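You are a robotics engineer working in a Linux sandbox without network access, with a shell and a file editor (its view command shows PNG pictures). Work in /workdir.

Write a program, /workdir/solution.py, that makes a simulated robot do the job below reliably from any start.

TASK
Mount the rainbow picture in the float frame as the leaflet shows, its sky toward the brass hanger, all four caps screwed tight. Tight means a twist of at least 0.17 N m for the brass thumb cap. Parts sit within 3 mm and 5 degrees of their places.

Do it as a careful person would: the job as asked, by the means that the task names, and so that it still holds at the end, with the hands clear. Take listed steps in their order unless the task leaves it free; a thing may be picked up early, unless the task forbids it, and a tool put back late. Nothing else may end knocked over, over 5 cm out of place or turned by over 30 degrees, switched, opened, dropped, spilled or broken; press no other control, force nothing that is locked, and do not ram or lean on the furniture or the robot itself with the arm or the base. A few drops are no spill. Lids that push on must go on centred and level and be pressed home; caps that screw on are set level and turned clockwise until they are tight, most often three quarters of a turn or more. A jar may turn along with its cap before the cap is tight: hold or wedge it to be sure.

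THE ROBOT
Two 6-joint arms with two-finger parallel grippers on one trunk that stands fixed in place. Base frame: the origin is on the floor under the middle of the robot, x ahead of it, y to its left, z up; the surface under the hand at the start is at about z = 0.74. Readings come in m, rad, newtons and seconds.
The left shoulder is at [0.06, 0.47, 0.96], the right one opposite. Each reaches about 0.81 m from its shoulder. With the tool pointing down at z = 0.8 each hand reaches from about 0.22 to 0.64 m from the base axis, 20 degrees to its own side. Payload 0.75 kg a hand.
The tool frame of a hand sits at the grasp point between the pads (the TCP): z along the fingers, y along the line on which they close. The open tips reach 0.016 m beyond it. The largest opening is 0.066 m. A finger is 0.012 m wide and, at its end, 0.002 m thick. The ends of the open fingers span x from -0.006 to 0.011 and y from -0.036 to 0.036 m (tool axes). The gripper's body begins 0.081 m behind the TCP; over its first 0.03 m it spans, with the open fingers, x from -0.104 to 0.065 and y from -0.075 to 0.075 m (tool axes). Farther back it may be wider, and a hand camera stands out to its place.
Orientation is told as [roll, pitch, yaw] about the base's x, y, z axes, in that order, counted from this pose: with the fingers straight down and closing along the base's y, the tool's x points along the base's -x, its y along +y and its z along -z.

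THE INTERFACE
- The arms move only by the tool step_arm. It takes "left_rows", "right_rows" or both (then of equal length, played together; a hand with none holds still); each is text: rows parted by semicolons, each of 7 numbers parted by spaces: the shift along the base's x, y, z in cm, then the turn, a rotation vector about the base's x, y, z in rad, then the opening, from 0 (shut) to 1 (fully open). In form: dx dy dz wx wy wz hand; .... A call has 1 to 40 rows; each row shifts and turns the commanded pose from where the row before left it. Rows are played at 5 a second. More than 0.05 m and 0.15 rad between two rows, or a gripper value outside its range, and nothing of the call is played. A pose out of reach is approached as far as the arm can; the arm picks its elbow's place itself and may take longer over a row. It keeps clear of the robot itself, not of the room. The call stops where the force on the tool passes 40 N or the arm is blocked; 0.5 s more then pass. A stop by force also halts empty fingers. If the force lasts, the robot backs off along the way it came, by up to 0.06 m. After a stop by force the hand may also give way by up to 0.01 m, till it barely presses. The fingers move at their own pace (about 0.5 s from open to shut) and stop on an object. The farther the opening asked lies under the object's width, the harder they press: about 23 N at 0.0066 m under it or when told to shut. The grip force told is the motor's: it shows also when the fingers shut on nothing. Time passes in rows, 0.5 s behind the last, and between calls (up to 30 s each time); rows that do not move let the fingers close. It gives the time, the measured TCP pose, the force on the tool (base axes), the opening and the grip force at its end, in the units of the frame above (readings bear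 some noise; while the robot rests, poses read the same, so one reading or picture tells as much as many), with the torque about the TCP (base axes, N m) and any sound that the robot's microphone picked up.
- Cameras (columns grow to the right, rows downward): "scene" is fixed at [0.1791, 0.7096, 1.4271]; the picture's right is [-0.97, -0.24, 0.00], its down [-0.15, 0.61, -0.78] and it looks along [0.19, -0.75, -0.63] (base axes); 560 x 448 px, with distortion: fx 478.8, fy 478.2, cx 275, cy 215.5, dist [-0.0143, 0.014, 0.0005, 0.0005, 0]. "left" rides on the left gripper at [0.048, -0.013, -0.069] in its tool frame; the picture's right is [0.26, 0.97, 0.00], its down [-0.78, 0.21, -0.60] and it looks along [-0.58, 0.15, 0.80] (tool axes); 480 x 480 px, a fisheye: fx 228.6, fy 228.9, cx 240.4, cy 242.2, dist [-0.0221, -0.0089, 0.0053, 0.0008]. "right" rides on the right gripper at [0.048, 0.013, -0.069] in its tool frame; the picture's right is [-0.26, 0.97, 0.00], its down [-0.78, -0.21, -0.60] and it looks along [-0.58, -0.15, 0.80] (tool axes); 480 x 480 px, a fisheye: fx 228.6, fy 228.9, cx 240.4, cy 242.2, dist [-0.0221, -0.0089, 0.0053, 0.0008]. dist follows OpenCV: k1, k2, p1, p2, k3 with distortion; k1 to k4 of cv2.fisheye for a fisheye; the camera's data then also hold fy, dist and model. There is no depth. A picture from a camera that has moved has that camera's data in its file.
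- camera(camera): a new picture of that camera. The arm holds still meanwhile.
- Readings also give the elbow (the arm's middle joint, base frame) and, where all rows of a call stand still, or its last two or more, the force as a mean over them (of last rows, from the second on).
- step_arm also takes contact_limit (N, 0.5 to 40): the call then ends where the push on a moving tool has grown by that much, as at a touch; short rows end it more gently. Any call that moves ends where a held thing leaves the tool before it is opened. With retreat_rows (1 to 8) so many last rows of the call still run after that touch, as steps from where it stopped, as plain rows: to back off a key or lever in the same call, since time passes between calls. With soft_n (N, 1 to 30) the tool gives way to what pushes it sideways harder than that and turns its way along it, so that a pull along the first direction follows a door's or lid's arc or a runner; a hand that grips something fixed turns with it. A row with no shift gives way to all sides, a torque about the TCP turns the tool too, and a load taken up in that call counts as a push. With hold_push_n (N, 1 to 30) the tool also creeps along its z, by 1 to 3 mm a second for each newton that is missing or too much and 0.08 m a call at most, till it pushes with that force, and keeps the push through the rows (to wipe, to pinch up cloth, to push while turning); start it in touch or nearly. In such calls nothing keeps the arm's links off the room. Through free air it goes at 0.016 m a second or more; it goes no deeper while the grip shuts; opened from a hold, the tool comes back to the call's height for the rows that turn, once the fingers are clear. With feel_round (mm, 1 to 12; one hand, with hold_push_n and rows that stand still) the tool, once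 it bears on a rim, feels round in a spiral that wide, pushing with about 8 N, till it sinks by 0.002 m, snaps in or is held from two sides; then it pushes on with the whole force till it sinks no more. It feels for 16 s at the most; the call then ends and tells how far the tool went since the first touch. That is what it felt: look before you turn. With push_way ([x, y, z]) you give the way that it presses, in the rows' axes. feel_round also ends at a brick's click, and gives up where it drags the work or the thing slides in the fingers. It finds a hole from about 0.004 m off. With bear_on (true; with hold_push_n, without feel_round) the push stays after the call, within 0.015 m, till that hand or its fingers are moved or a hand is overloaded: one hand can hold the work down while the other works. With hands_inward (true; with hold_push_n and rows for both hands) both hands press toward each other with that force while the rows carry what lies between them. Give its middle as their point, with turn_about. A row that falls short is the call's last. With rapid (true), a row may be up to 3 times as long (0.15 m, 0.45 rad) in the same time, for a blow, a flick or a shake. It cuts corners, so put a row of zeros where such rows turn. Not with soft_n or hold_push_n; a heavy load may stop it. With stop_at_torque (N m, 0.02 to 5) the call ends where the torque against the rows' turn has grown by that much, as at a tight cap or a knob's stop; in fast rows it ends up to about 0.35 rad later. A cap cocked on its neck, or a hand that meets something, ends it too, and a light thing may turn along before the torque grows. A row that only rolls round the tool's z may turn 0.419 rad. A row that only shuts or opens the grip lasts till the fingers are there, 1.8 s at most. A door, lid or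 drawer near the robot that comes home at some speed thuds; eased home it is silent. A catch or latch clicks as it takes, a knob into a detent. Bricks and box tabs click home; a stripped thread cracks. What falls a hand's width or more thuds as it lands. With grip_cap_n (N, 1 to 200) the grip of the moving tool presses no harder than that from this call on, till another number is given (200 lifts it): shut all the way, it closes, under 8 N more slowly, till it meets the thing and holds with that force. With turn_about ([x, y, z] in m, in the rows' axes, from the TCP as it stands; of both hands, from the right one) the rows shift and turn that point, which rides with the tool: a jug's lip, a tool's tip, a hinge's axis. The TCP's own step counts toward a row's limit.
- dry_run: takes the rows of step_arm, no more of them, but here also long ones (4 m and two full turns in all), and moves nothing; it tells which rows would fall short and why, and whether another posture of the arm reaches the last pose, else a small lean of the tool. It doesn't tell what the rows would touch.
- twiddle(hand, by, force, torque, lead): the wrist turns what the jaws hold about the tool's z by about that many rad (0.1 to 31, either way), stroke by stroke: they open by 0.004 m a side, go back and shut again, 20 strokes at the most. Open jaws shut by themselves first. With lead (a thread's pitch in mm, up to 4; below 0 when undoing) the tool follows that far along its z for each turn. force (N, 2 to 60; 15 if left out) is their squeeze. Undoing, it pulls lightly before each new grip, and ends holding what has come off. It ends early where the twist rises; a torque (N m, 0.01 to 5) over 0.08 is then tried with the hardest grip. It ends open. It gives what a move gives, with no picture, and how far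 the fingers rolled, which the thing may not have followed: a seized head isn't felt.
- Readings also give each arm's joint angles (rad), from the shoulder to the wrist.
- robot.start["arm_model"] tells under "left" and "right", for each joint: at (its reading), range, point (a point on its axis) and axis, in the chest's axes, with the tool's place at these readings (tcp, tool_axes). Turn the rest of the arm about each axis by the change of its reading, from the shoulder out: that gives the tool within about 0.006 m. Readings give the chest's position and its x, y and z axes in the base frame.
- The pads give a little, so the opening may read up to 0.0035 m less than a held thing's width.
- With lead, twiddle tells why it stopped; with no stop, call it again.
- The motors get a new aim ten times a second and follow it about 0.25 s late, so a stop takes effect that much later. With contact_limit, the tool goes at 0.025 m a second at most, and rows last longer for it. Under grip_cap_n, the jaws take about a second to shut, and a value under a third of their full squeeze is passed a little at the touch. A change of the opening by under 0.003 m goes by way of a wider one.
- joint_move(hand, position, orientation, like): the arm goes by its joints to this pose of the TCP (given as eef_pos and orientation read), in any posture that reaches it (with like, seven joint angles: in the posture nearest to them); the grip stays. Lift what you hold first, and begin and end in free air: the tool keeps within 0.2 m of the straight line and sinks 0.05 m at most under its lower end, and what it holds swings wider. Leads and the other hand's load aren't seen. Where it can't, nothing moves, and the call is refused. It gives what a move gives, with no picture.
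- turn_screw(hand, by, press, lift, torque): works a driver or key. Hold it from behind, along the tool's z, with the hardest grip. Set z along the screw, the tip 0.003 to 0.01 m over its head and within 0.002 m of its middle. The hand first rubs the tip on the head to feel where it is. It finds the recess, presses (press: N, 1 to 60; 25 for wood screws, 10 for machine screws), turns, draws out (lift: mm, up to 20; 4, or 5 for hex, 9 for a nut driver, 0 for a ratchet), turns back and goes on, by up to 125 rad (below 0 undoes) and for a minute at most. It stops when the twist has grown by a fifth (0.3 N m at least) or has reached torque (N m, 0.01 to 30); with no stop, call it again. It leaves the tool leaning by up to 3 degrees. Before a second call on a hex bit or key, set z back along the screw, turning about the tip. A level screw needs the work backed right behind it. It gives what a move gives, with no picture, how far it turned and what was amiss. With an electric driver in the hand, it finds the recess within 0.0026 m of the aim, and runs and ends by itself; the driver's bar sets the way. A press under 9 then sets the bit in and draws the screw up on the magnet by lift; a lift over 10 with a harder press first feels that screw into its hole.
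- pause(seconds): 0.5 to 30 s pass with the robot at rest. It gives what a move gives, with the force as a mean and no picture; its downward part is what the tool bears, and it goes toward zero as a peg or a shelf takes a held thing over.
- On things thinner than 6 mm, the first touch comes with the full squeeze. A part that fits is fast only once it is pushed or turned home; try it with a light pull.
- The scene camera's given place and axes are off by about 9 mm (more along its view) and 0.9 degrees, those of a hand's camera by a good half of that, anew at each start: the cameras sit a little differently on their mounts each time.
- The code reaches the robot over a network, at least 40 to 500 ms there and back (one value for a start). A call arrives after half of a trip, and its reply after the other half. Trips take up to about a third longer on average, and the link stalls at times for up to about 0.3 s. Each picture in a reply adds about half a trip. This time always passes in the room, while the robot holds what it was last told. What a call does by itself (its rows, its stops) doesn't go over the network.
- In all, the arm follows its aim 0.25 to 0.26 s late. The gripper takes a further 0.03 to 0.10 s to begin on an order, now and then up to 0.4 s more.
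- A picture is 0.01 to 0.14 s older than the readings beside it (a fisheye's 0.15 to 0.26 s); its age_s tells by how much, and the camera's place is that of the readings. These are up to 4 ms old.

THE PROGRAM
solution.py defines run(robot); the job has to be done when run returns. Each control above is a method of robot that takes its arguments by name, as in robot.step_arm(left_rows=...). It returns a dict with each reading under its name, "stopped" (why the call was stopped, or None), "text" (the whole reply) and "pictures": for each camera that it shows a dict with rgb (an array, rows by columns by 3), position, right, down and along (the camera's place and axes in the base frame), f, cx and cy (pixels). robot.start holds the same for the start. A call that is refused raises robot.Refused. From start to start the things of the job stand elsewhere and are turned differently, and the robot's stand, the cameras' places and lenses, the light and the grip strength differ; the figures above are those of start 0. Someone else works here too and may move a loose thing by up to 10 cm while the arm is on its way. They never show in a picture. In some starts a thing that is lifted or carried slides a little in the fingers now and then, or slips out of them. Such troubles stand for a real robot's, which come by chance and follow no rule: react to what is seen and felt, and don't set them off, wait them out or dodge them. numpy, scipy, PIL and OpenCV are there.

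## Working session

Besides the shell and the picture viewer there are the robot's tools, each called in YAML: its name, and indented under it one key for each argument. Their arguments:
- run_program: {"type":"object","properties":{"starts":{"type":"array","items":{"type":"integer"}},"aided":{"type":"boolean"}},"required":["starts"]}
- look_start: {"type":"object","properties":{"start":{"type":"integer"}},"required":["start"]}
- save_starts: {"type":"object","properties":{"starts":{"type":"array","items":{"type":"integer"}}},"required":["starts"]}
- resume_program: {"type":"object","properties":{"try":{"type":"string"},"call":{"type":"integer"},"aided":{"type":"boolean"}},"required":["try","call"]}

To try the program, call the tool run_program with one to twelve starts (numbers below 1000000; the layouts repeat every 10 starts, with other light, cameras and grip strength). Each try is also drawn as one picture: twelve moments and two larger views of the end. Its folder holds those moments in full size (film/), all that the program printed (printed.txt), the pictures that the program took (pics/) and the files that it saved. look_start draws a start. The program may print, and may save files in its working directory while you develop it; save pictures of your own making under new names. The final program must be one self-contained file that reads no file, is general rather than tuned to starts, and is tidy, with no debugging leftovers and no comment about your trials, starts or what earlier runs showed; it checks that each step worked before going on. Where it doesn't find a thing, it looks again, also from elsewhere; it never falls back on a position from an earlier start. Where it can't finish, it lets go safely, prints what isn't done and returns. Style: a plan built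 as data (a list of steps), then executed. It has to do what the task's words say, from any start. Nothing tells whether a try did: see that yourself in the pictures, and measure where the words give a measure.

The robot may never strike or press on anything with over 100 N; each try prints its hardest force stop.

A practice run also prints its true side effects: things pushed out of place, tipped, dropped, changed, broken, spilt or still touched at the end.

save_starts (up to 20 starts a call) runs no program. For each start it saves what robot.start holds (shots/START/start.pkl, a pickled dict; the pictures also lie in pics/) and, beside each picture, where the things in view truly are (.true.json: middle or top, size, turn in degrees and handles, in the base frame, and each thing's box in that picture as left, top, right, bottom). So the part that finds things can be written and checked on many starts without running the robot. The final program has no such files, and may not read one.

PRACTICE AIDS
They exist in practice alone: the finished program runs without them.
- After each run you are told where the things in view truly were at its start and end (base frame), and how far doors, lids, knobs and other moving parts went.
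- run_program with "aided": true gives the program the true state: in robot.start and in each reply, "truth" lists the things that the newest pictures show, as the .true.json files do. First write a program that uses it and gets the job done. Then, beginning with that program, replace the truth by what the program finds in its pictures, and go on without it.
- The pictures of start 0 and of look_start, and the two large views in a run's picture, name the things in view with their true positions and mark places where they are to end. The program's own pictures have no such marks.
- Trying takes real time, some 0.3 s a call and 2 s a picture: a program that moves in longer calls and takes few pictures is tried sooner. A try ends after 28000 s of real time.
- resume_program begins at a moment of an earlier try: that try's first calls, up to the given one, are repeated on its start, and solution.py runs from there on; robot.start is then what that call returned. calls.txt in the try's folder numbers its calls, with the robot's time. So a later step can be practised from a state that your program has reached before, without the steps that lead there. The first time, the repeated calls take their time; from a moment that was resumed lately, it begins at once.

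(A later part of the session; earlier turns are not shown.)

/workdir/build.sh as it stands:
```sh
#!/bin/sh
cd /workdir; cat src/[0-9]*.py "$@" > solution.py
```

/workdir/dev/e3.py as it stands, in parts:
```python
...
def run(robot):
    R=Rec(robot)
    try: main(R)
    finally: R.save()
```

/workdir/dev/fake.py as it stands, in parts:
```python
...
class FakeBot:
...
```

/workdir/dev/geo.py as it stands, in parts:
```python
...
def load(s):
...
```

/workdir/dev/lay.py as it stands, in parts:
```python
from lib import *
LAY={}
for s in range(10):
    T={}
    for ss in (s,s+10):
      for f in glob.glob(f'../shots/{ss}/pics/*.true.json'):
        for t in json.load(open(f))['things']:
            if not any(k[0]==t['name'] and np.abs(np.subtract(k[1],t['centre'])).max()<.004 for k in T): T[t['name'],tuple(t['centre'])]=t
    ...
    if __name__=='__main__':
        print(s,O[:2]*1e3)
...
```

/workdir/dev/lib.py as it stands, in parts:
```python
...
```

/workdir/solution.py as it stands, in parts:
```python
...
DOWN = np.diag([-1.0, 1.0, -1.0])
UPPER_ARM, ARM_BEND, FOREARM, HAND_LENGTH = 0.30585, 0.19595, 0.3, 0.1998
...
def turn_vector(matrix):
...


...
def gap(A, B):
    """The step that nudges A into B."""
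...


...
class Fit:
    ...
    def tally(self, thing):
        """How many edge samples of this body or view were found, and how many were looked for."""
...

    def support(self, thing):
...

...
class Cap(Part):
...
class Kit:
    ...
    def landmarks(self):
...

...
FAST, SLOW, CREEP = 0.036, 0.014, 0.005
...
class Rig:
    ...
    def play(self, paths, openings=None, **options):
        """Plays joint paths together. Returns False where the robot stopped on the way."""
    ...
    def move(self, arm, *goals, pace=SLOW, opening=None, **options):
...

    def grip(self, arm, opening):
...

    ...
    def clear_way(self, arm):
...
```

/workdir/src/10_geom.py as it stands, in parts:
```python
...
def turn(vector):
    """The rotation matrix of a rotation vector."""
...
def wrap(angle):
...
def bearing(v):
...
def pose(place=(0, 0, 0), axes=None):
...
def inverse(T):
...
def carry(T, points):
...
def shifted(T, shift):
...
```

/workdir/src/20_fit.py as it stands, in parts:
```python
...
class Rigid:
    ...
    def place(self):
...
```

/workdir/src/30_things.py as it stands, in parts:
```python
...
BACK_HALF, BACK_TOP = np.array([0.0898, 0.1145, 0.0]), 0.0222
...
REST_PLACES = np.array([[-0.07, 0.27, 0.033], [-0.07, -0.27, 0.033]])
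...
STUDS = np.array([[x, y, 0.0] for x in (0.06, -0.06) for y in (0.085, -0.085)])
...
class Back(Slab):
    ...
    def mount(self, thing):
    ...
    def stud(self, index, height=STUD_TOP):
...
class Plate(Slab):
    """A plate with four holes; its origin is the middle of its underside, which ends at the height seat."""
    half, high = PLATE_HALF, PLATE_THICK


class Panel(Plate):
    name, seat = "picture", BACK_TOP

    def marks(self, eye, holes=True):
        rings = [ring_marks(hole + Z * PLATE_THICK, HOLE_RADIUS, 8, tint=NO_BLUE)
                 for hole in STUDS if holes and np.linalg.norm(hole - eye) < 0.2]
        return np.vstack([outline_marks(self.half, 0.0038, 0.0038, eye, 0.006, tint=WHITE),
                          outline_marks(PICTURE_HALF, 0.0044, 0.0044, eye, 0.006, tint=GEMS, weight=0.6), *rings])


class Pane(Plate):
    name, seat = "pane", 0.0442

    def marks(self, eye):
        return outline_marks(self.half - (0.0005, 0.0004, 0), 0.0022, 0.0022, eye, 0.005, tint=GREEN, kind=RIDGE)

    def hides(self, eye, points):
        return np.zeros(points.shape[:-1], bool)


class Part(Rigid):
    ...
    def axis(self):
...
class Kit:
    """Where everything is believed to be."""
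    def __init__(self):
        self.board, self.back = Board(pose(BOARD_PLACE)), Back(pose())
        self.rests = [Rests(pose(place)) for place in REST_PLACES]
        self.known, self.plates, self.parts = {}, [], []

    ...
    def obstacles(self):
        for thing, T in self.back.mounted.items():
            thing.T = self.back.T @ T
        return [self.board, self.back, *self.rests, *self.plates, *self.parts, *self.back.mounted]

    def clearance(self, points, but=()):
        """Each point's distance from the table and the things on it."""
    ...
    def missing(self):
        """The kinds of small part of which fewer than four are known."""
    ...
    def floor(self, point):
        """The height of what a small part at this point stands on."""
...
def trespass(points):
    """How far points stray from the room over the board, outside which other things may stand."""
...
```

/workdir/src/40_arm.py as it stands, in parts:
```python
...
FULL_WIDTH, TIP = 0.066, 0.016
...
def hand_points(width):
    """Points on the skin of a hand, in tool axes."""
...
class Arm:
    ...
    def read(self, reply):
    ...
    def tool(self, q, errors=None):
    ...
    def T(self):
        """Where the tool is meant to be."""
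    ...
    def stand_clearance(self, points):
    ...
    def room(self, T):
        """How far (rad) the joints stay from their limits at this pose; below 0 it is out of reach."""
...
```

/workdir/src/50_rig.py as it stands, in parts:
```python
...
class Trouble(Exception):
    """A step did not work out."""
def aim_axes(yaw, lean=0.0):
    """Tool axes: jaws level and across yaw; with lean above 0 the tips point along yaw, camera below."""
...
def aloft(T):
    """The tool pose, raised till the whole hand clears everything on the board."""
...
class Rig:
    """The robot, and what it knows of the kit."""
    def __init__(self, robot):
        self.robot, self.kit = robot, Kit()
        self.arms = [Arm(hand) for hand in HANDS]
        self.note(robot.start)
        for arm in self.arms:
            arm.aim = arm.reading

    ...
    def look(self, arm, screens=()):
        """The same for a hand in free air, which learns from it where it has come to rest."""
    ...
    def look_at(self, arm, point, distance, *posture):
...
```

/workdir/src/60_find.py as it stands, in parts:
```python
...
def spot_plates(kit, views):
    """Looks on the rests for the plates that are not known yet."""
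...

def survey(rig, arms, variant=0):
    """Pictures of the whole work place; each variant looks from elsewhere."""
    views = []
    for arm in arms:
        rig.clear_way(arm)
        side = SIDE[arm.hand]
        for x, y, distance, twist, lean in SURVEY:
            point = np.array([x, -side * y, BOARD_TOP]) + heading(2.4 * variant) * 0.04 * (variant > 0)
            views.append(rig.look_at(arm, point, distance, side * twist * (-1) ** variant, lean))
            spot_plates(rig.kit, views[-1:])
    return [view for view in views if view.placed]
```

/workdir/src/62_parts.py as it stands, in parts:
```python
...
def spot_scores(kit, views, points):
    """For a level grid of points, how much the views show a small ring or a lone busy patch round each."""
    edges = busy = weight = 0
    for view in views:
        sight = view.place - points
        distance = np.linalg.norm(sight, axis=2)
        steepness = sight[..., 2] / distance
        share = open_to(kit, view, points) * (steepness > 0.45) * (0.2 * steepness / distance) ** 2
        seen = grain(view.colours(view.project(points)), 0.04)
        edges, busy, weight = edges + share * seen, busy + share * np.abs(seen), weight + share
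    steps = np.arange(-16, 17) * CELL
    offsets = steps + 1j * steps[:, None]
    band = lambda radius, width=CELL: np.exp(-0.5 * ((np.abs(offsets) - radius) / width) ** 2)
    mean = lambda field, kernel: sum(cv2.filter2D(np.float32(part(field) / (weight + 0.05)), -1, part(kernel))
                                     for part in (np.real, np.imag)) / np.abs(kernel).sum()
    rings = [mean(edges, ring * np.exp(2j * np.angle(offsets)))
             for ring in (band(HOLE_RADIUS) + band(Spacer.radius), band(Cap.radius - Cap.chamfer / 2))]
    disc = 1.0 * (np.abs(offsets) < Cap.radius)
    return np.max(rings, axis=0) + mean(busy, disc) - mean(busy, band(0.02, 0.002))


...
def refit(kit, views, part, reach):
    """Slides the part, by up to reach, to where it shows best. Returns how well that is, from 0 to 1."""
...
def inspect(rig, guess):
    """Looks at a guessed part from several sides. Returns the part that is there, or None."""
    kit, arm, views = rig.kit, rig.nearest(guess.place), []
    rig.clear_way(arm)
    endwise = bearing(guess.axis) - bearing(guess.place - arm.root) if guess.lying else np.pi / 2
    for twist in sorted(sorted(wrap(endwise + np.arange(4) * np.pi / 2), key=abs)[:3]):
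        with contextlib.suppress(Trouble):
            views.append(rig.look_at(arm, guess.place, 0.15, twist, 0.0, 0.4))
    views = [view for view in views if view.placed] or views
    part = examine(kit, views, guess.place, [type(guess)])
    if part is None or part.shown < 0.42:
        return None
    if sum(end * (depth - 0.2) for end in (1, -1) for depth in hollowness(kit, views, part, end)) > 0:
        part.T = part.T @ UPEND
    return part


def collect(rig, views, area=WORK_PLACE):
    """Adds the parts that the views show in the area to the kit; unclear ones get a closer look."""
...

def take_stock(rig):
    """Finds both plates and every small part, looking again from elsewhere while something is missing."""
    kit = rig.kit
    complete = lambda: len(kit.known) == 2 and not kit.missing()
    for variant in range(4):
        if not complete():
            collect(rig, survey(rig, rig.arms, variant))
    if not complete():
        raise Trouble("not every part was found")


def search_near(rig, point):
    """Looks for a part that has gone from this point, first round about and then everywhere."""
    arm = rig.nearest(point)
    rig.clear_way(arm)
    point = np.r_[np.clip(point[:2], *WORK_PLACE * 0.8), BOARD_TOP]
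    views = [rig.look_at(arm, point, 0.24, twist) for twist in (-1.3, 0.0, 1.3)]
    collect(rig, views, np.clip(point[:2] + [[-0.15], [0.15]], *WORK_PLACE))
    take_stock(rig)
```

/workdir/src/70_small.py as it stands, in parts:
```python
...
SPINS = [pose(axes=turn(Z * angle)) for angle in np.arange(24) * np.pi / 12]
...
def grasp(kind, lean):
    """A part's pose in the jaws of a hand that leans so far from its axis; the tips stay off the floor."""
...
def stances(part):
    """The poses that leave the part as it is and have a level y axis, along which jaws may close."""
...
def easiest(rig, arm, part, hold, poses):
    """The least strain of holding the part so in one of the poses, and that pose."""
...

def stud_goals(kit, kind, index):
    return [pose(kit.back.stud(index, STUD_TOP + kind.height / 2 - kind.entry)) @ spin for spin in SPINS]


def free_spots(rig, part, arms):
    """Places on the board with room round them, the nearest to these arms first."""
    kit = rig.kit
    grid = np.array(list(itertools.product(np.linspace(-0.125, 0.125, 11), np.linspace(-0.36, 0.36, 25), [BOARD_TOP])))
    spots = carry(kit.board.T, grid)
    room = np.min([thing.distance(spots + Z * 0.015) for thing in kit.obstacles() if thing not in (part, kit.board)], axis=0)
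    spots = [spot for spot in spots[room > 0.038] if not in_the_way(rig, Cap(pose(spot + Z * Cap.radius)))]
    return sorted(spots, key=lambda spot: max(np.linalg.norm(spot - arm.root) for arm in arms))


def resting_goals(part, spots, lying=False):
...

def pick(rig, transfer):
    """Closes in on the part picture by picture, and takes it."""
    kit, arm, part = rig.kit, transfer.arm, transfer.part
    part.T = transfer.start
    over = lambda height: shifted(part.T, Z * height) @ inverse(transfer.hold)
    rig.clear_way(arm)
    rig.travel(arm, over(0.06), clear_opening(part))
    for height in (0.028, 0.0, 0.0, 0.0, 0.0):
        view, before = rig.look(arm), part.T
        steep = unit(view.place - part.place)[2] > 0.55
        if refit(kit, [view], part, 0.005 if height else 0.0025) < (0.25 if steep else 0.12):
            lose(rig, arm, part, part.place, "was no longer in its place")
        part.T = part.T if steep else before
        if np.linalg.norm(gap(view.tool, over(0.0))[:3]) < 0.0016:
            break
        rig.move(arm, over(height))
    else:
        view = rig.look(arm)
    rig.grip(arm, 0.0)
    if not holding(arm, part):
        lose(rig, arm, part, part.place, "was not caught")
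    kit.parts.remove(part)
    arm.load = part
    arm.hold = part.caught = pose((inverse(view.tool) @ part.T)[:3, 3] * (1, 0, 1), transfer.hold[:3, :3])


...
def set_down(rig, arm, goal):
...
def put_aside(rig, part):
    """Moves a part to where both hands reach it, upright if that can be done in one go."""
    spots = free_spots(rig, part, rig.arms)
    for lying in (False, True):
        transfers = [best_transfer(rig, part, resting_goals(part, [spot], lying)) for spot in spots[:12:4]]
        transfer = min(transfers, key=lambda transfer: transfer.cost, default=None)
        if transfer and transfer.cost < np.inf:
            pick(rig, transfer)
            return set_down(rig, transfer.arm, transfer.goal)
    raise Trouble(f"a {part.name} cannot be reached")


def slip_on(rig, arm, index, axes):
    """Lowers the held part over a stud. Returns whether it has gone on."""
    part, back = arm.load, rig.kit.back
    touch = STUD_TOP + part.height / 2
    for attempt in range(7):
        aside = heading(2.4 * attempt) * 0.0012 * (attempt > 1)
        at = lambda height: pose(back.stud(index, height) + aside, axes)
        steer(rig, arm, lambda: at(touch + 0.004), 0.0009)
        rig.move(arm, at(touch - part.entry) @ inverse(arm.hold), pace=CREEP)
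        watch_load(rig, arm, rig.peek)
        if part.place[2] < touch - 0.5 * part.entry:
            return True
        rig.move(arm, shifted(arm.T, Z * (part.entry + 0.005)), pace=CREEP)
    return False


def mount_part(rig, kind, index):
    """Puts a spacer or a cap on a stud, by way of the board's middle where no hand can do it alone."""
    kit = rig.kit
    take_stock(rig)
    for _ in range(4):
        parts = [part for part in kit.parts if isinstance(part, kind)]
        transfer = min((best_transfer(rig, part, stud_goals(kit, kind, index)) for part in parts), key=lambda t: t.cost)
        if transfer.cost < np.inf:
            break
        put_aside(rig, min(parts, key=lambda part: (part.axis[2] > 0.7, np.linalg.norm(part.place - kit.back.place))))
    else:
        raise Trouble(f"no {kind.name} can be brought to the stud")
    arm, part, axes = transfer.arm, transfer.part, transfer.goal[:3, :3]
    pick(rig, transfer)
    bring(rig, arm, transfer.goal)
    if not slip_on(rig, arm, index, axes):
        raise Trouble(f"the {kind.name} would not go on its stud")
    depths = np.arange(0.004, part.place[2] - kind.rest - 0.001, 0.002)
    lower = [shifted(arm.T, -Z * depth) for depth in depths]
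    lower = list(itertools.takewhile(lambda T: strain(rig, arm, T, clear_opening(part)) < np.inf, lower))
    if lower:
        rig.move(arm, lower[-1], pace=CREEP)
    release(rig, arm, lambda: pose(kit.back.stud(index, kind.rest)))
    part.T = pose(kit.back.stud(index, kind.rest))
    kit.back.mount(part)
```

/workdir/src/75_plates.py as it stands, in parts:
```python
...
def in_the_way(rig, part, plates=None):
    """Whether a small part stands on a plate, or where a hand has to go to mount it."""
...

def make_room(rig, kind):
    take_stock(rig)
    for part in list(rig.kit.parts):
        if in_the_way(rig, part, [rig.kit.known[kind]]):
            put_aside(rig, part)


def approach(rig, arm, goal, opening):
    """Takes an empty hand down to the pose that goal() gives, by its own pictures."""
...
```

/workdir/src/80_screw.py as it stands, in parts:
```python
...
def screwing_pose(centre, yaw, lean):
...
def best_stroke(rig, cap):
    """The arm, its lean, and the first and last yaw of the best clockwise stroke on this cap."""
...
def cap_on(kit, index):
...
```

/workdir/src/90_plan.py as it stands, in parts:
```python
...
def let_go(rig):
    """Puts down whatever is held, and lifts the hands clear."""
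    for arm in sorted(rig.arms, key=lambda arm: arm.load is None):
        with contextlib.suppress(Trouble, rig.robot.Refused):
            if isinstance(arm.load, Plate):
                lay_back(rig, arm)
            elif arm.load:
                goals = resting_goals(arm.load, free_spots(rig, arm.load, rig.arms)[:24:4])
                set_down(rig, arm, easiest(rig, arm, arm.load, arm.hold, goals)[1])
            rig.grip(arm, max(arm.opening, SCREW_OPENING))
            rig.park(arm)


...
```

```bash
cd /workdir && df -h . | tail -1 && python3 - <<'E'
s=open('src/62_parts.py').read()
a=s.index('def take_stock'); b=s.index('def search_near')
s=s[:a]+'''def take_stock(rig, needed=None):
    """Looks, each time from elsewhere, till everything is found, or else a thing of the needed kind."""
    kit = rig.kit
    at_hand = lambda: any(type(thing) is needed for thing in kit.parts + kit.plates)
    for _ in range(4):
        if at_hand() or len(kit.known) == 2 and not kit.missing():
            break
        collect(rig, survey(rig))
    if needed and not at_hand():
        raise Trouble(f"no {needed.name} was found")


'''+s[b:]
open('src/62_parts.py','w').write(s)
s=open('src/60_find.py').read()
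s=s.replace('''def survey(rig, arms, variant=0):
    """Pictures of the whole work place; each variant looks from elsewhere."""
    views = []
    for arm in arms:''','''def survey(rig):
    """Pictures of the whole work place; each survey looks from elsewhere."""
    views, variant = [], next(rig.surveys)
    for arm in rig.arms:''')
s=s.replace('''            views.append(rig.look_at(arm, point, distance, side * twist * (-1) ** variant, lean))
            spot_plates(rig.kit, views[-1:])''','''            with contextlib.suppress(Trouble):
                views.append(rig.look_at(arm, point, distance, side * twist * (-1) ** variant, lean))
                spot_plates(rig.kit, views[-1:])''')
open('src/60_find.py','w').write(s)
s=open('src/50_rig.py').read()
s=s.replace("self.robot, self.kit = robot, Kit()","self.robot, self.kit, self.surveys = robot, Kit(), itertools.count()")
open('src/50_rig.py','w').write(s)
s=open('src/70_small.py').read()
s=s.replace("    take_stock(rig)\n    for _ in range(4):","    take_stock(rig, kind)\n    for _ in range(4):")
open('src/70_small.py','w').write(s)
s=open('src/75_plates.py').read()
s=s.replace("    take_stock(rig)\n","    take_stock(rig, kind)\n")
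open('src/75_plates.py','w').write(s)
E
cat > dev/oracle.py <<'E'
# dry run of the whole plan with perception replaced by an oracle
from fake import *
import lib
G=lib.__dict__
from lay import LAY
def go(n):
    O,things=LAY[n]; bot=FakeBot(n)
    def ff(rig):
        for a in rig.arms: a.base=pose(-O); a.mount_known=True
        for k,p in zip((Panel,Pane),REST_PLACES): q=k(pose(p)); rig.kit.known[k]=q; rig.kit.plates.append(q)
        print(' survey views',len(survey(rig)),len(survey(rig)))
        for nm,c,y,ti,_ in things:
            k=Spacer if 'spacer' in nm else Cap if 'cap' in nm else None
            if k:
                c=c.copy(); c[2]=rig.kit.floor(c)+(k.radius if ti>45 else k.height/2); rig.kit.parts.append(k(pose(c,turn(Z*np.radians(y+90*FLIP))@turn(Y*np.pi/2) if ti>45 else None)))
    def loc(s,arm,v,screens=()): v.placed=True; v.tool=v.T@inverse(arm.mount()); return v
    def pk(rig,t):
        f=lambda T:(np.degrees(np.arccos(-(T@inverse(t.hold))[2,2].round(6))).round().item(),round(float(t.arm.room(T@inverse(t.hold))),2))
        print('  ',t.part.name,np.int32(t.part.place[:2]*1e3),'L'*int(t.part.lying),t.arm.hand,'cost %.2f'%t.cost,'lean %.0f'%np.degrees(np.arctan2(-t.hold[0,2],-t.hold[2,2])),f(t.start),f(t.goal),np.int32(t.goal[:3,3]*1e3)); pick0(rig,t)
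    def fp(kit,plate,views,guesses,doubt): plate.T=guesses[0]; return 1
    def wl(rig,arm,look): arm.load.T=look(arm).tool@arm.hold
    Rig.locate=loc; G.update(refit=lambda*a:1,holding=lambda*a:True,gripping=lambda*a:True,pick=pk,fit_plate=fp,watch_load=wl)
    PLAN[0]=('ff',ff); t=time.time(); print('layout',n); run(bot); print(' sim',round(bot.r['time']),'cpu',round(time.time()-t),flush=True)
pick0=pick; FLIP=1
for n in sys.argv[1:]:
    FLIP=-1 if n[0]=='-' else 1; go(abs(int(n)))
E
cd dev; export OMP_NUM_THREADS=1; (timeout 560 python3 oracle.py 0 2 4 > o0.txt 2>&1 & timeout 560 python3 oracle.py 5 8 3 > o1.txt 2>&1; wait); cat o0.txt o1.txt
```

```text
/dev/vda        252G  2.7G   79G   4% /
layout 0
 survey views 12 12
   spacer [-40 398]  left cost 0.22 lean -0 (0.0, 0.37) (0.0, 0.39) [-135   60   18]
   spacer [-76 378]  left cost 1.16 lean -23 (22.0, 0.28) (22.0, 0.27) [-135    0   18]
   spacer [ 96 295]  left cost 0.08 lean -11 (11.0, 0.3) (11.0, 0.24) [60 85 57]
   spacer [-135   60]  right cost 0.00 lean -0 (0.0, 0.36) (0.0, 0.42) [ 60 -85  57]
   spacer [-135    0]  right cost 0.03 lean -0 (0.0, 0.52) (0.0, 0.21) [-60  85  57]
   spacer [172 193]  left cost 0.71 lean -34 (34.0, 0.28) (34.0, 0.22) [-60 -85  57]
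   cap [ 112 -159]  right cost 0.31 lean -23 (22.0, 0.23) (22.0, 0.23) [60 85 59]
   cap [ 104 -294]  right cost 0.00 lean -0 (0.0, 0.51) (0.0, 0.42) [ 60 -85  59]
   cap [ 232 -304]  right cost 2.41 lean -11 (11.0, 0.24) (11.0, 0.25) [-60  85  59]
While trying to put on the bottom right cap: a cap cannot be reached.
While trying to put on the bottom right cap: a cap cannot be reached.
While trying to put on the bottom right cap: a cap cannot be reached.
While trying to put on the bottom right cap: a cap cannot be reached.
Not done: put on the bottom right cap
 sim 391 cpu 20
layout 2
 survey views 12 12
   spacer [167 238]  left cost 0.08 lean -11 (11.0, 0.23) (11.0, 0.24) [60 85 57]
   spacer [-143  -49]  right cost 0.00 lean -0 (0.0, 0.55) (0.0, 0.42) [ 60 -85  57]
   spacer [-133  139]  left cost 0.00 lean -0 (0.0, 0.58) (0.0, 0.42) [-60  85  57]
   spacer [ 19 285]  left cost 0.71 lean -34 (34.0, 0.23) (34.0, 0.22) [-60 -85  57]
   cap [ 138 -206]  right cost 0.31 lean -23 (22.0, 0.25) (22.0, 0.23) [60 85 59]
   cap [-141 -124]  right cost 0.00 lean -0 (0.0, 0.42) (0.0, 0.42) [ 60 -85  59]
   cap [  23 -434]  right cost 0.73 lean -11 (11.0, 0.45) (11.0, 0.25) [-60  85  59]
   cap [ 122 -415] L right cost 2.96 lean -56 (34.0, 0.39) (56.0, 0.25) [-60 -85  59]
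The picture is mounted.
 sim 363 cpu 15
layout 4
 survey views 12 12
   spacer [-156  298]  left cost 1.13 lean -34 (34.0, 0.56) (34.0, 0.07) [60 85 57]
While trying to put on the top right spacer: a spacer cannot be reached.
While trying to put on the top right spacer: a spacer cannot be reached.
While trying to put on the top right spacer: a spacer cannot be reached.
While trying to put on the top right spacer: a spacer cannot be reached.
Not done: put on the top right spacer; put on the bottom left spacer; put on the bottom right spacer; make room for the pane; mount the pane; put on the top left cap; put on the top right cap; put on the bottom left cap; put on the bottom right cap
 sim 168 cpu 4
layout 5
 survey views 12 12
   spacer [-68 385]  left cost 0.17 lean -11 (11.0, 0.35) (11.0, 0.23) [-135   60   18]
   spacer [147 360]  left cost 0.31 lean -23 (22.0, 0.34) (22.0, 0.24) [60 85 57]
   spacer [-135   60]  right cost 0.00 lean -0 (0.0, 0.29) (0.0, 0.26) [ 60 -85  57]
   spacer [189 237]  left cost 1.04 lean -23 (22.0, 0.09) (22.0, 0.31) [-60  85  57]
   spacer [128 422] L left cost 2.12 lean -56 (34.0, 0.09) (56.0, 0.15) [-60 -85  57]
   cap [-163 -198]  right cost 0.69 lean -34 (34.0, 0.54) (34.0, 0.22) [60 85 59]
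   cap [  60 -327]  right cost 0.00 lean -0 (0.0, 0.52) (0.0, 0.27) [ 60 -85  59]
   cap [  -9 -392]  right cost 0.08 lean -11 (11.0, 0.64) (11.0, 0.26) [-60  85  59]
   cap [  56 -146]  right cost 0.00 lean -0 (0.0, 0.34) (0.0, 0.59) [-60 -85  59]
The picture is mounted.
 sim 401 cpu 14
layout 8
 survey views 12 12
   spacer [ 88 158]  left cost 0.69 lean -34 (34.0, 0.22) (34.0, 0.23) [60 85 57]
   spacer [-150   47]  right cost 0.08 lean -11 (11.0, 0.26) (11.0, 0.24) [ 60 -85  57]
   spacer [ 31 370]  left cost 0.08 lean -11 (11.0, 0.28) (11.0, 0.27) [-60  85  57]
   spacer [-36 421] L left cost 2.42 lean 68 (22.0, 0.51) (68.0, 0.13) [-60 -85  57]
   cap [  27 -144]  right cost 1.28 lean -34 (34.0, 0.37) (34.0, 0.02) [60 85 59]
   cap [  42 -219]  right cost 0.08 lean -11 (11.0, 0.24) (11.0, 0.24) [ 60 -85  59]
   cap [  33 -290]  right cost 0.31 lean -23 (22.0, 0.27) (22.0, 0.28) [-60  85  59]
While trying to put on the bottom right cap: a cap cannot be reached.
While trying to put on the bottom right cap: a cap cannot be reached.
While trying to put on the bottom right cap: a cap cannot be reached.
While trying to put on the bottom right cap: a cap cannot be reached.
Not done: put on the bottom right cap
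 sim 355 cpu 12
layout 3
 survey views 12 12
   spacer [-140  136]  right cost 0.08 lean -11 (11.0, 0.29) (11.0, 0.22) [60 85 57]
   spacer [-131   53]  right cost 0.00 lean -0 (0.0, 0.55) (0.0, 0.46) [ 60 -85  57]
   spacer [-167  226]  right cost 0.08 lean -11 (11.0, 0.26) (11.0, 0.32) [-60  85  57]
   spacer [170 227]  left cost 1.68 lean -34 (34.0, 0.04) (34.0, 0.22) [ 40 180  18]
   spacer [ 40 180]  right cost 0.72 lean -23 (22.0, 0.09) (22.0, 0.54) [-60 -85  57]
   cap [  46 -155]  right cost 0.08 lean -11 (11.0, 0.43) (11.0, 0.23) [60 85 59]
   cap [  45 -213]  right cost 0.00 lean -0 (0.0, 0.55) (0.0, 0.47) [ 60 -85  59]
   cap [   1 -145]  right cost 0.00 lean -0 (0.0, 0.58) (0.0, 0.43) [-60  85  59]
   cap [ 162 -119]  right cost 0.09 lean -11 (11.0, 0.22) (11.0, 0.66) [-60 -85  59]
The picture is mounted.
 sim 382 cpu 15
```

```bash
cd /workdir/dev && cat > t1.py <<'E'
from fake import *
from lay import LAY
for n,c0 in((0,(177,67)),(8,(166,-94)),(4,(186,-64))):
    O,things=LAY[n]; rig=Rig(FakeBot(n))
    for a in rig.arms: a.base=pose(-O)
    nm,c,y,ti,_=min(things,key=lambda t:np.linalg.norm(t[1][:2]*1e3-c0)); k=Spacer if 'spacer' in nm else Cap
    c[2]=k.radius if ti>45 else k.height/2; p=k(pose(c,turn(Z*np.radians(y+90))@turn(Y*np.pi/2) if ti>45 else None))
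    print(n,np.int32(np.array(free_spots(rig,p,rig.arms))[:12,:2]*1e3).tolist())
    for a in rig.arms:
        o=[]
        for l in range(-12,13):
            h=grasp(p,l*np.pi/16); co,T=easiest(rig,a,p,h,stances(p))
            if co<99: o.append('%d:%.2f r%.2f'%(l*180/16,co,a.room(T@inverse(h))))
        print(a.hand,o)
E
python3 t1.py
```

```text
0 [[-135, 60], [-135, 30], [-135, 89], [-135, 0], [-135, 120], [-135, -30], [-135, 150], [-110, 150], [-135, -60], [-135, 180], [-135, -89], [-135, -120]]
left ['-33:1.52 r0.06', '33:1.52 r0.04']
right []
8 [[-135, 60], [-135, 30], [-135, 89], [-135, 0], [-135, 120], [-135, -30], [-135, 150], [-110, 150], [-135, -60], [-135, 180], [-135, -89], [-135, -120]]
left []
right []
4 [[-135, 89], [-135, 120], [-135, 60], [-135, 150], [-110, 150], [-135, 30], [-135, 180], [-135, 0], [-135, -30], [-135, -60], [15, 180], [40, 180]]
left []
right []
```

```bash
cd /workdir && python3 - <<'E'
s=open('src/70_small.py').read()
a=s.index('SPINS = '); b=s.index('def stud_goals')
s=s[:a]+'''SPINS = [pose(axes=turn(Z * angle)) for angle in np.arange(36) * np.pi / 18]
LEANS = sorted(np.arange(-25, 26) * np.pi / 32, key=abs)
ON_ITS_SIDE = pose(axes=turn(Y * np.pi / 2))
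DETOUR_COST = 4.0
Transfer = collections.namedtuple("Transfer", "cost arm part hold start goal")


def strain(rig, arm, T, opening, but=(), limit=np.inf):
    """How awkward this pose of a hand is; infinite over the limit, out of reach, or where it would touch something."""
    lean = np.arccos(np.clip(-T[2, 2], -1, 1))
    if lean > 1.25 or lean ** 2 >= limit or np.linalg.norm(carry(T, -Z * HAND_LENGTH) - arm.root) > UPPER_ARM + FOREARM:
        return np.inf
    room = arm.room(T)
    cost = lean ** 2 + 3 * max(0.0, 0.22 - room)
    if room < 0.02 or cost >= limit or arm.room(aloft(T)) < -0.03:
        return np.inf
    points = carry(T, hand_points(opening))
    margins = np.interp(hand_points(opening)[:, 2], (-0.05, TIP), (0.006, 0.001))
    spare = (np.minimum(rig.kit.clearance(points, but), arm.stand_clearance(points)) / margins).min()
    return cost + 0.5 * max(0.0, 2.5 - spare) + 30 * trespass(points).max() if spare > 1 else np.inf


def grasp(kind, lean):
    """A part's pose in the jaws of a hand that leans so far from its axis; the tips stay off the floor."""
    tilt = abs(wrap(4 * lean) / 4)
    beyond = (kind.height / 2 - 0.0035 - 0.005 * np.sin(tilt)) / np.cos(tilt)
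    return pose([0.0018, 0.0, TIP - beyond], aim_axes(0.0, lean).T)


def clear_opening(kind):
    return 2 * kind.radius + 0.014


def stances(part, skew):
    """The part's poses with a level y axis, along which jaws may close; they may turn a lying one by skew."""
    if part.lying:
        poses = [pose(part.place, turn(Z * (bearing(part.axis) + skew))) @ ON_ITS_SIDE @ spin for spin in SPINS[::18]]
    else:
        poses = [pose(part.place, np.eye(3) if part.axis[2] > 0 else DOWN) @ spin for spin in SPINS]
    return poses + [T @ UPEND for T in poses if isinstance(part, Spacer)]


def easiest(rig, arm, part, hold, poses, limit=np.inf):
    """The least strain of holding the part so in one of the poses, and that pose."""
    best = np.inf, poses[0]
    for T in poses:
        cost = strain(rig, arm, T @ inverse(hold), clear_opening(part), [part], min(limit, best[0]))
        if cost < best[0]:
            best = cost, T
    return best


def ways_to_take(rig, part):
    """The ways that a hand can take the part, the easiest first; shallow and skew grips cost extra."""
    variants = [(0.0, 0.0, 0.0)] + ([(0.7, 0.0, -0.35), (0.7, 0.0, 0.35)] if part.lying else [(0.7, 0.003, 0.0)])
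    ways = []
    for arm, lean, (extra, shallow, skew) in itertools.product(rig.arms, LEANS, variants):
        hold = grasp(part, lean) @ pose(-Z * shallow)
        cost, start = easiest(rig, arm, part, hold, stances(part, skew))
        if cost < np.inf:
            ways.append(Transfer(cost + extra + 0.5 * max(0.0, np.sin(lean)), arm, part, hold, start, None))
    return sorted(ways, key=lambda way: way.cost)


def best_transfer(rig, ways, goals):
    """The easiest of the ways to take a part that also brings it to one of the goal poses."""
    best = Transfer(np.inf, *[None] * 5)
    for way in itertools.takewhile(lambda way: way.cost < best.cost, ways):
        cost, goal = easiest(rig, way.arm, way.part, way.hold, goals, best.cost - way.cost)
        if way.cost + cost < best.cost:
            best = way._replace(cost=way.cost + cost, goal=goal)
    return best


'''+s[b:]
s=s.replace('''    part.T = transfer.start
    over = lambda height: shifted(part.T, Z * height) @ inverse(transfer.hold)''','''    grip = inverse(part.T) @ transfer.start @ inverse(transfer.hold)
    over = lambda height: shifted(part.T, Z * height) @ grip''')
a=s.index('    spots = free_spots(rig, part, rig.arms)'); b=s.index('            pick(rig, transfer)\n            return')
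s=s[:a]+'''    spots, ways = free_spots(rig, part), ways_to_take(rig, part)
    for lying, count in itertools.product((False, True), (1, 12)):
        transfer = best_transfer(rig, ways, resting_goals(part, spots[:count:2], lying))
        if transfer.cost < np.inf:
'''+s[b:]
s=s.replace('def free_spots(rig, part, arms):','def free_spots(rig, part):').replace('the nearest to these arms first','the nearest to both arms first').replace('for arm in arms))','for arm in rig.arms))')
a=s.index('def mount_part'); b=s.index('    arm, part, axes = transfer.arm')
s=s[:a]+'''def choose_transfer(rig, kind, index):
    """Shares the loose parts out among the studs still bare; this stud's part is brought nearer if need be."""
    kit = rig.kit
    for _ in range(4):
        parts = [part for part in kit.parts if isinstance(part, kind)]
        studs = range(index, len(STUDS))[:len(parts)]
        table = [[best_transfer(rig, ways, stud_goals(kit, kind, stud)) for stud in studs]
                 for ways in (ways_to_take(rig, part) for part in parts)]
        chosen, *_ = min(itertools.permutations(range(len(parts)), len(studs)),
                         key=lambda order: sum(min(table[row][column].cost, DETOUR_COST) for column, row in enumerate(order)))
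        if table[chosen][0].cost < np.inf:
            return table[chosen][0]
        put_aside(rig, parts[chosen])
    raise Trouble(f"no {kind.name} can be brought to the stud")


def mount_part(rig, kind, index):
    """Puts a spacer or a cap on a stud."""
    kit = rig.kit
    take_stock(rig, kind)
    transfer = choose_transfer(rig, kind, index)
'''+s[b:]
open('src/70_small.py','w').write(s)
s=open('src/90_plan.py').read().replace('free_spots(rig, arm.load, rig.arms)','free_spots(rig, arm.load)'); open('src/90_plan.py','w').write(s)

s=open('src/75_plates.py').read()
s=s.replace('''def make_room(rig, kind):''','''def cut_off(rig, part, kind):
    """Whether this kind of plate, once it is mounted, would keep the hands from the part."""
    easiest_way = lambda: min((way.cost for way in ways_to_take(rig, part)), default=np.inf)
    now = easiest_way()
    rig.kit.reserved = [kind(shifted(rig.kit.back.T, Z * height)) for height in np.arange(BACK_TOP, kind.stack, 0.008)]
    later = easiest_way()
    rig.kit.reserved = []
    return later > now + 1


def make_room(rig, kind):''').replace("        if in_the_way(rig, part, [rig.kit.known[kind]]):","        if in_the_way(rig, part, [rig.kit.known[kind]]) or cut_off(rig, part, kind):")
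open('src/75_plates.py','w').write(s)
s=open('src/30_things.py').read()
s=s.replace('name, seat = "picture", BACK_TOP','name, seat, stack = "picture", BACK_TOP, 0.026').replace('name, seat = "pane", 0.0442','name, seat, stack = "pane", 0.0442, 0.068')
s=s.replace('''    """A plate with four holes; its origin is the middle of its underside, which ends at the height seat."""''','''    """A plate with four holes and its origin in the middle of its underside.

    That ends at the height seat; the hands then have to stay over the height stack.
    """''')
s=s.replace("self.known, self.plates, self.parts = {}, [], []","self.known, self.plates, self.parts, self.reserved = {}, [], [], []").replace("*self.parts, *self.back.mounted]\n\n    def clearance","*self.parts, *self.back.mounted, *self.reserved]\n\n    def clearance")
open('src/30_things.py','w').write(s)
E
cd dev; export OMP_NUM_THREADS=1; (timeout 570 python3 oracle.py 0 4 > o0.txt 2>&1 & timeout 570 python3 oracle.py 8 6 > o1.txt 2>&1; wait); cat o0.txt o1.txt | cut -c1-150 | uniq
```

```text
layout 0
 survey views 12 12
   spacer [-40 398]  left cost 0.00 lean -0 (0.0, 0.37) (0.0, 0.39) [-135   60   18]
   spacer [-76 378]  left cost 0.88 lean -17 (17.0, 0.24) (17.0, 0.25) [-135    0   18]
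   spacer [172 193]  left cost 0.24 lean -17 (17.0, 0.2) (17.0, 0.26) [60 85 57]
   spacer [-135   60]  right cost 0.00 lean -0 (0.0, 0.36) (0.0, 0.42) [ 60 -85  57]
   spacer [ 96 295]  left cost 0.00 lean -0 (0.0, 0.43) (0.0, 0.42) [-60  85  57]
   spacer [-135    0]  right cost 0.00 lean -0 (0.0, 0.52) (0.0, 0.67) [-60 -85  57]
   cap [176  67]  left cost 1.85 lean -34 (34.0, 0.06) (34.0, 0.26) [60 85 59]
   cap [ 112 -159]  right cost 0.00 lean -0 (0.0, 0.34) (0.0, 0.42) [ 60 -85  59]
   cap [ 232 -304]  right cost 1.77 lean -11 (11.0, 0.24) (11.0, 0.23) [-60  85  59]
   cap [ 104 -294]  right cost 0.00 lean -0 (0.0, 0.51) (0.0, 0.68) [-60 -85  59]
The picture is mounted.
 sim 412 cpu 75
layout 4
 survey views 12 12
   spacer [170 322] L left cost 2.01 lean -51 (39.0, 0.12) (51.0, 0.16) [60 85 57]
   spacer [185 -64] L right cost 3.13 lean -56 (34.0, 0.03) (56.0, 0.27) [ 60 -85  57]
   spacer [131 206]  left cost 1.00 lean -34 (34.0, 0.12) (34.0, 0.26) [-60  85  57]
   spacer [-156  298]  right cost 1.77 lean -45 (45.0, 0.04) (45.0, 0.34) [-60 -85  57]
   cap [ 110 -277]  right cost 0.70 lean -28 (28.0, 0.27) (28.0, 0.15) [60 85 59]
   cap [-143  -25]  right cost 0.02 lean -6 (6.0, 0.51) (6.0, 0.24) [ 60 -85  59]
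   cap [  25 -331]  right cost 0.02 lean -6 (6.0, 0.44) (6.0, 0.22) [-60  85  59]
   cap [ 108 -330]  right cost 0.00 lean -0 (0.0, 0.23) (0.0, 0.57) [-60 -85  59]
The picture is mounted.
 sim 390 cpu 60
layout 8
 survey views 12 12
   spacer [ 88 158]  left cost 0.64 lean -28 (28.0, 0.21) (28.0, 0.17) [60 85 57]
   spacer [-150   47]  right cost 0.08 lean -11 (11.0, 0.23) (11.0, 0.24) [ 60 -85  57]
   spacer [ 31 370]  left cost 0.02 lean -6 (6.0, 0.36) (6.0, 0.23) [-60  85  57]
   spacer [-36 421] L left cost 2.22 lean 62 (28.0, 0.47) (62.0, 0.13) [-60 -85  57]
   cap [166 -94]  right cost 2.25 lean -34 (34.0, 0.06) (34.0, 0.26) [-135   60   16]
   cap [-135   60]  left cost 0.60 lean -28 (28.0, 0.24) (28.0, 0.18) [60 85 59]
   cap [  27 -144]  right cost 0.08 lean -11 (11.0, 0.25) (11.0, 0.24) [ 60 -85  59]
   cap [  42 -219]  right cost 0.20 lean -17 (17.0, 0.24) (17.0, 0.21) [-60  85  59]
   cap [  33 -290]  right cost 0.00 lean -0 (0.0, 0.44) (0.0, 0.48) [-60 -85  59]
The picture is mounted.
 sim 409 cpu 63
layout 6
 survey views 12 12
   spacer [ 31 184]  left cost 0.08 lean -11 (11.0, 0.29) (11.0, 0.24) [60 85 57]
   spacer [-129   98]  right cost 0.00 lean -0 (0.0, 0.23) (0.0, 0.42) [ 60 -85  57]
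   spacer [170 381] L left cost 2.26 lean 68 (22.0, 0.22) (68.0, 0.23) [-60  85  57]
   spacer [170 250] L left cost 1.25 lean -51 (39.0, 0.26) (51.0, 0.25) [-60 -85  57]
   cap [-132  -23]  left cost 0.17 lean 11 (11.0, 0.26) (11.0, 0.22) [60 85 59]
   cap [ -96 -150]  right cost 0.00 lean -0 (0.0, 0.44) (0.0, 0.42) [ 60 -85  59]
   cap [ 144 -210]  right cost 0.02 lean -0 (0.0, 0.32) (0.0, 0.21) [-60  85  59]
   cap [  59 -257]  right cost 0.00 lean -0 (0.0, 0.59) (0.0, 0.68) [-60 -85  59]
The picture is mounted.
 sim 354 cpu 76
```

```bash
cd /workdir && python3 - <<'E'
s=open('src/70_small.py').read()
s=s.replace("30 * trespass(points).max()","50 * trespass(points).max()").replace("DETOUR_COST = 4.0","DETOUR_COST = 3.0")
s=s.replace('''the easiest first; shallow and skew grips cost extra."""''','''the easiest first.

    Shallow grips, skew grips and those that bring the camera low cost extra.
    """''').replace("0.5 * max(0.0, np.sin(lean))","3 * max(0.0, np.sin(lean)) ** 2")
a=s.index('    for lying, count in itertools.product'); b=s.index('def slip_on')
s=s[:a]+'''    upright, lying = (best_transfer(rig, ways, resting_goals(part, spots[:9:3], posture)) for posture in (False, True))
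    transfer = upright if upright.cost < lying.cost + DETOUR_COST else lying
    if transfer.cost == np.inf:
        raise Trouble(f"a {part.name} cannot be reached")
    pick(rig, transfer)
    set_down(rig, transfer.arm, transfer.goal)


'''+s[b:]
s=s.replace("sum(min(table[row][column].cost, DETOUR_COST) for column, row in enumerate(order)))","sum(costs[row, column] for column, row in enumerate(order)))")
s=s.replace('''        table = [[best_transfer(rig, ways, stud_goals(kit, kind, stud)) for stud in studs]
                 for ways in (ways_to_take(rig, part) for part in parts)]
''','''        takes = [ways_to_take(rig, part) for part in parts]
        table = [[best_transfer(rig, ways, stud_goals(kit, kind, stud)) for stud in studs] for ways in takes]
        costs = np.minimum([[transfer.cost for transfer in row] for row in table],
                           [[DETOUR_COST + (ways[0].cost if ways else 99)] for ways in takes])
''')
s=s.replace('''        if cost < best[0]:
            best = cost, T''','''        if cost < best[0] - 0.02:
            best = cost, T''')
open('src/70_small.py','w').write(s)
E
cat > dev/harness.py <<'E'

# ======== dev harness
import pickle, time, traceback
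class Rec:
    def __init__(s,robot):
        s.r=robot; s.start=robot.start; s.Refused=robot.Refused; s.log=[('start',{},{})]; s.truth=robot.start.get('truth') or []; s.out=open('out.txt','w'); s.t=0; s.views=[]; s.depth=0
        b=[t for t in s.truth if 'board' in t['name']]
        s.O=np.array(b[0]['centre'])*(1,1,0)+(.01,0,.74) if b else None
    def __getattr__(s,n):
        def f(**k):
            r=getattr(s.r,n)(**k); s.log.append((n,k,{a:b for a,b in r.items() if a not in('pictures','text','arm_model')})); s.t=r.get('time',s.t)
            if n!='camera': s.last=r
            if r.get('truth'): s.truth=r['truth']
            ex={a:b for a,b in r.items() if a not in('stopped','text','time','truth','pictures','taken','arm_model','stops so far') and not a.startswith(('left_','right_','chest','left joints','right joints')) and 'mean' not in a}
            if r.get('stopped') or ex: s.say('!!',n,r.get('stopped'),ex)
            return r
        return f
    def say(s,*a):
        f=lambda x:'%.2f'%x if isinstance(x,(float,np.floating)) else '['+' '.join('%.1f'%v for v in x.ravel())+']' if isinstance(x,np.ndarray) else x
        print(len(s.log)-1,' '*s.depth,*map(f,a),file=s.out,flush=True)
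    def things(s,name): return [(np.array(t['centre'])-s.O,t['yaw'],t['tilt']) for t in s.truth if name in t['name']]
    def tell(s,name,near=None):
        T=s.things({'picture':'gem','pane':'acrylic'}.get(name,name))
        if near is not None: T=sorted(T,key=lambda t:np.linalg.norm(t[0]-near))[:1]
        return ' '.join('T(%.0f %.0f %.0f y%.0f t%.0f)'%(*t[0]*1e3-(12*(name=='back'),0,0),t[1],t[2]) for t in T)
    def save(s): pickle.dump(dict(log=s.log,views=s.views,O=s.O),open('log.pkl','wb'))
def hook(owner,name,after=None,before=None):
    d=globals() if owner is None else None; f=d[name] if d else getattr(owner,name)
    def g(*a,**k):
        if before: before(*a,**k)
        r=f(*a,**k)
        if after: after(r,*a,**k)
        return r
    if d: d[name]=g
    else: setattr(owner,name,g)
def desc(p): return 'None' if p is None else '%s%s(%.0f %.0f %.0f)%s'%(p.name,'L%.0f'%np.degrees(bearing(p.axis)) if p.lying else 'U'*int(p.axis[2]<0),*p.place*1e3,'%.2f'%p.shown if hasattr(p,'shown') else '')
def trace(R):
    import sys
    caller=lambda:sys._getframe(3).f_code.co_name
    def loc(v,rig,arm,view,screens=()):
        R.view=v; R.views.append(dict(n=len(R.log)-1,hand=arm.hand,T=v.T,tool=v.tool,sup=v.fit.support(v),back=rig.kit.back.T,width=arm.width,free=np.packbits(v.free),act=arm.actual,aim=arm.T))
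        if not v.placed or v.fit.support(rig.kit.back)<.4 and v.fit.tally(rig.kit.back)[1]>30: R.say('weak view',arm.hand,v.fit.support(v),[np.int32(v.fit.tally(b)).tolist() for b in rig.kit.landmarks()])
    hook(Rig,'locate',loc)
    hook(None,'perform',before=lambda rig,name,*a:R.say('==',name,'t=%.0f'%R.t,rig.kit.back.place[:2]*1e3,np.degrees(bearing(rig.kit.back.T[:3,0])),R.tell('back')))
    hook(None,'collect',lambda r,rig,*a:R.say('parts',*map(desc,rig.kit.parts)))
    hook(None,'inspect',lambda r,rig,g:R.say('inspect',desc(g),'->',desc(r),R.tell(g.name,g.place)))
    hook(None,'hollowness',lambda r,k,v,p,e:r and p.name=='cap' and R.say(' hollow',e,np.array(r)*10))
    hook(None,'refit',lambda r,k,v,p,reach:caller()!='examine' and R.say(' refit',caller(),r,p.place*1e3,R.tell(p.name,p.place),'sup',v[0].fit.support(v[0])))
    hook(None,'pick',lambda r,rig,t:R.say(' caught',t.arm.width*1e3,(t.arm.hold-t.hold)[:3,3]*1e3),lambda rig,t:R.say('pick',desc(t.part),t.arm.hand,'cost',t.cost,'lean %.0f'%np.degrees(np.arctan2(-t.hold[0,2],-t.hold[2,2]))))
    fits=[]
    hook(Fit,'__init__',lambda r,s,*a,**k:(fits.append(s),len(fits)>3 and fits.pop(0)))
    hook(None,'watch_load',lambda r,rig,arm,look:R.say(' load',caller(),*[f.support(arm.load) for f in fits[-2:]],gap(arm.load.caught,arm.hold)[[0,1,2,4]]*1e3,'at',arm.load.place*1e3,R.tell(arm.load.name,arm.load.place),'sup',R.view.fit.support(R.view),'F',arm.force))
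    hook(None,'fit_plate',lambda r,k,p,*a:(caller()!='spot_plates' or r>.45) and R.say(' plate',caller(),r,(p.place+.002*Z)*1e3,np.degrees(turn_vector(p.T[:3,:3])),R.tell(p.name),R.tell('back')))
    hook(None,'approach',lambda r,rig,arm,goal,o:R.say(' approach',arm.hand,gap(goal(),R.view.tool)*1e3))
    hook(None,'lift_plate',lambda r,rig,arm,p:R.say(' lifted',arm.width*1e3,R.tell(p.name)))
    for n in('hook_on','let_down','slip_on'): hook(None,n,lambda r,*a,n=n:R.say(n,r))
    hook(None,'lose',before=lambda rig,arm,p,pt,why:R.say('LOST',desc(p),why,arm.width*1e3,R.tell(p.name,pt)))
    hook(Trouble,'__init__',before=lambda s,*a:R.say('TROUBLE',*a))
    for f in globals().get('TRACERS',[]): f(R)
run0=run
def run(robot):
    global R
    R=Rec(robot); trace(R)
    try: run0(R)
    except Exception: R.say(traceback.format_exc()); raise
    finally: R.say('end t=%.0f'%R.t); R.save()
E
cat > dev/e4.py <<'E'
def screw_test(rig,index):
    kit=rig.kit; cap=cap_on(kit,index); total=0; still=0; force=(200,10,15,200)[index]
    def rel():
        c=min(R.things('cap'),key=lambda t:np.linalg.norm(t[0]-cap.place)); return np.radians(c[1]-R.things('back')[0][1])
    for n in range(40):
        arm,lean,y0,y1=best_stroke(rig,cap); z=max(Cap.seat,Cap.rest-total/2/np.pi*.001)
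        centre=lambda:kit.back.stud(index,z)
        if n==0 or (arm,lean)!=last: rig.clear_way(arm); approach(rig,arm,lambda:screwing_pose(centre(),y0,lean),SCREW_OPENING)
        else: rig.move(arm,*[screwing_pose(c,y,lean) for y in np.linspace(yaw,y0,14)],pace=FAST)
        last=arm,lean
        for k in range(3):
            kit.back.play=.003; v=rig.look(arm); cap.T=pose(centre()); s=refit(kit,[v],cap,.003); e=gap(screwing_pose(centre(),y0,lean),v.tool)
            R.say(' at',lean,y0-y1,e*1e3,'cap-stud',(cap.place-centre())[:2]*1e3,'back',kit.back.place[:2]*1e3,np.degrees(bearing(kit.back.T[:3,0])))
            if np.linalg.norm(e[:3])<.002: break
            rig.move(arm,screwing_pose(centre(),y0,lean))
        rig.play({arm:[arm.aim]},0.0,grip_cap_n=force); c=centre()-Z*.001; yaw=y0; R.say(' shut',arm.width*1e3,R.last[arm.hand+'_grasp_force'],arm.torque*100)
        while yaw>y1+.05 and still<2:
            d=min(yaw-y1,max(.25,min(2.8,25-total))); r0=rel()
            ok=rig.move(arm,*[screwing_pose(c,y,lean) for y in np.linspace(yaw,yaw-d,10)[1:]],pace=FAST if d>.3 else .008,stop_at_torque=.6); yaw-=d; got=wrap(r0-rel()); total+=got
            R.say('  turn',d,got,'tot',total,'F',arm.force,'M',arm.torque*100,'w',arm.width*1e3,R.tell('cap',cap.place),R.tell('back'))
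            still=still+1 if got<.2*d and total>20 else 0
        rig.grip(arm,SCREW_OPENING)
        if still>=2: break
    rig.play({arm:[arm.aim]},SCREW_OPENING,grip_cap_n=200); rig.move(arm,aloft(arm.T)); kit.back.play=.01; rig.look(arm)
    if R.things('back'):
        c,y,_=R.things('back')[0]; A=turn(Z*np.radians(y+90)); kit.back.T=pose(c*(1,1,0)-A@X*.012,A); kit.back.play=.003; rig.look(arm)
PLAN[-4:]=[s for i,st in enumerate(PLAN[-4:]) for s in (st,('screw',screw_test,i))]
E
./build.sh dev/e4.py dev/harness.py; python3 -m pyflakes solution.py 2>/dev/null | head; cd dev; export OMP_NUM_THREADS=1; (timeout 570 python3 oracle.py 9 1 > o0.txt 2>&1 & timeout 570 python3 oracle.py 8 -2 > o1.txt 2>&1; wait); cat o0.txt o1.txt | cut -c1-150 | uniq | grep -v 'cost 0.[0-4]'; python3 fake.py 0; tail -5 out.txt
```

```text
layout 9
 survey views 12 12
   spacer [-12 157]  right cost 0.72 lean -28 (28.0, 0.14) (28.0, 0.23) [ 60 -85  57]
   spacer [173 338] L left cost 1.64 lean -56 (34.0, 0.11) (56.0, 0.26) [-60 -85  57]
The picture is mounted.
 sim 355 cpu 96
layout 1
 survey views 12 12
   spacer [127 213]  left cost 0.59 lean -28 (28.0, 0.23) (28.0, 0.19) [60 85 57]
   spacer [-161  237]  right cost 0.53 lean -23 (22.0, 0.15) (22.0, 0.27) [ 60 -85  57]
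The picture is mounted.
 sim 367 cpu 90
layout 8
 survey views 12 12
   spacer [ 88 158]  left cost 0.65 lean -28 (28.0, 0.21) (28.0, 0.17) [60 85 57]
   spacer [-36 421] L left cost 2.41 lean -56 (34.0, 0.43) (56.0, 0.13) [-60 -85  57]
   cap [166 -94]  right cost 2.25 lean -34 (34.0, 0.06) (34.0, 0.26) [-135   60   16]
   cap [-135   60]  left cost 0.60 lean -28 (28.0, 0.24) (28.0, 0.18) [60 85 59]
The picture is mounted.
 sim 400 cpu 69
layout 2
 survey views 12 12
   cap [ 122 -415] L right cost 1.25 lean -45 (45.0, 0.33) (45.0, 0.27) [60 85 59]
   cap [  23 -434]  right cost 0.89 lean -11 (11.0, 0.45) (11.0, 0.23) [-60  85  59]
The picture is mounted.
 sim 363 cpu 108
>  - src is not a numpy array, neither a scalar
>  - Expected Ptr<cv::UMat> for argument 'src'


26  end t=43Traceback (most recent call last):
  File "/workdir/dev/fake.py", line 25, in <module>
    for n in sys.argv[1:]: b=FakeBot(int(n)); run(b); print(n,b.r['time'])
                                              ~~~^^^
  File "<string>", line 1857, in run
  File "<string>", line 1764, in run
  File "<string>", line 1764, in <lambda>
  File "<string>", line 1824, in g
  File "<string>", line 1754, in perform
  File "<string>", line 1217, in take_stock
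  File "<string>", line 1824, in g
  File "<string>", line 1202, in collect
  File "<string>", line 1111, in likely_spots
  File "<string>", line 1102, in spot_scores
  File "<string>", line 1100, in <lambda>
  File "<string>", line 1100, in <genexpr>
cv2.error: OpenCV(4.12.0) :-1: error: (-5:Bad argument) in function 'filter2D'
> Overload resolution failed:
>  - src is not a numpy array, neither a scalar
>  - Expected Ptr<cv::UMat> for argument 'src'
```

```bash
cd /workdir && sed -i 's/    edges = busy = weight = 0$/    edges = busy = weight = np.zeros(points.shape[:2])/' src/62_parts.py && ./build.sh dev/e4.py dev/harness.py && cd dev && python3 fake.py 0 | cut -c1-100
```

```text
While trying to mount the picture: the picture was not caught.
While trying to mount the picture: the picture was not caught.
While trying to mount the picture: the picture was not caught.
While trying to mount the picture: the picture was not caught.
Not done: mount the picture; put on the top left spacer; put on the top right spacer; put on the bot
0 322.4000000000001
```

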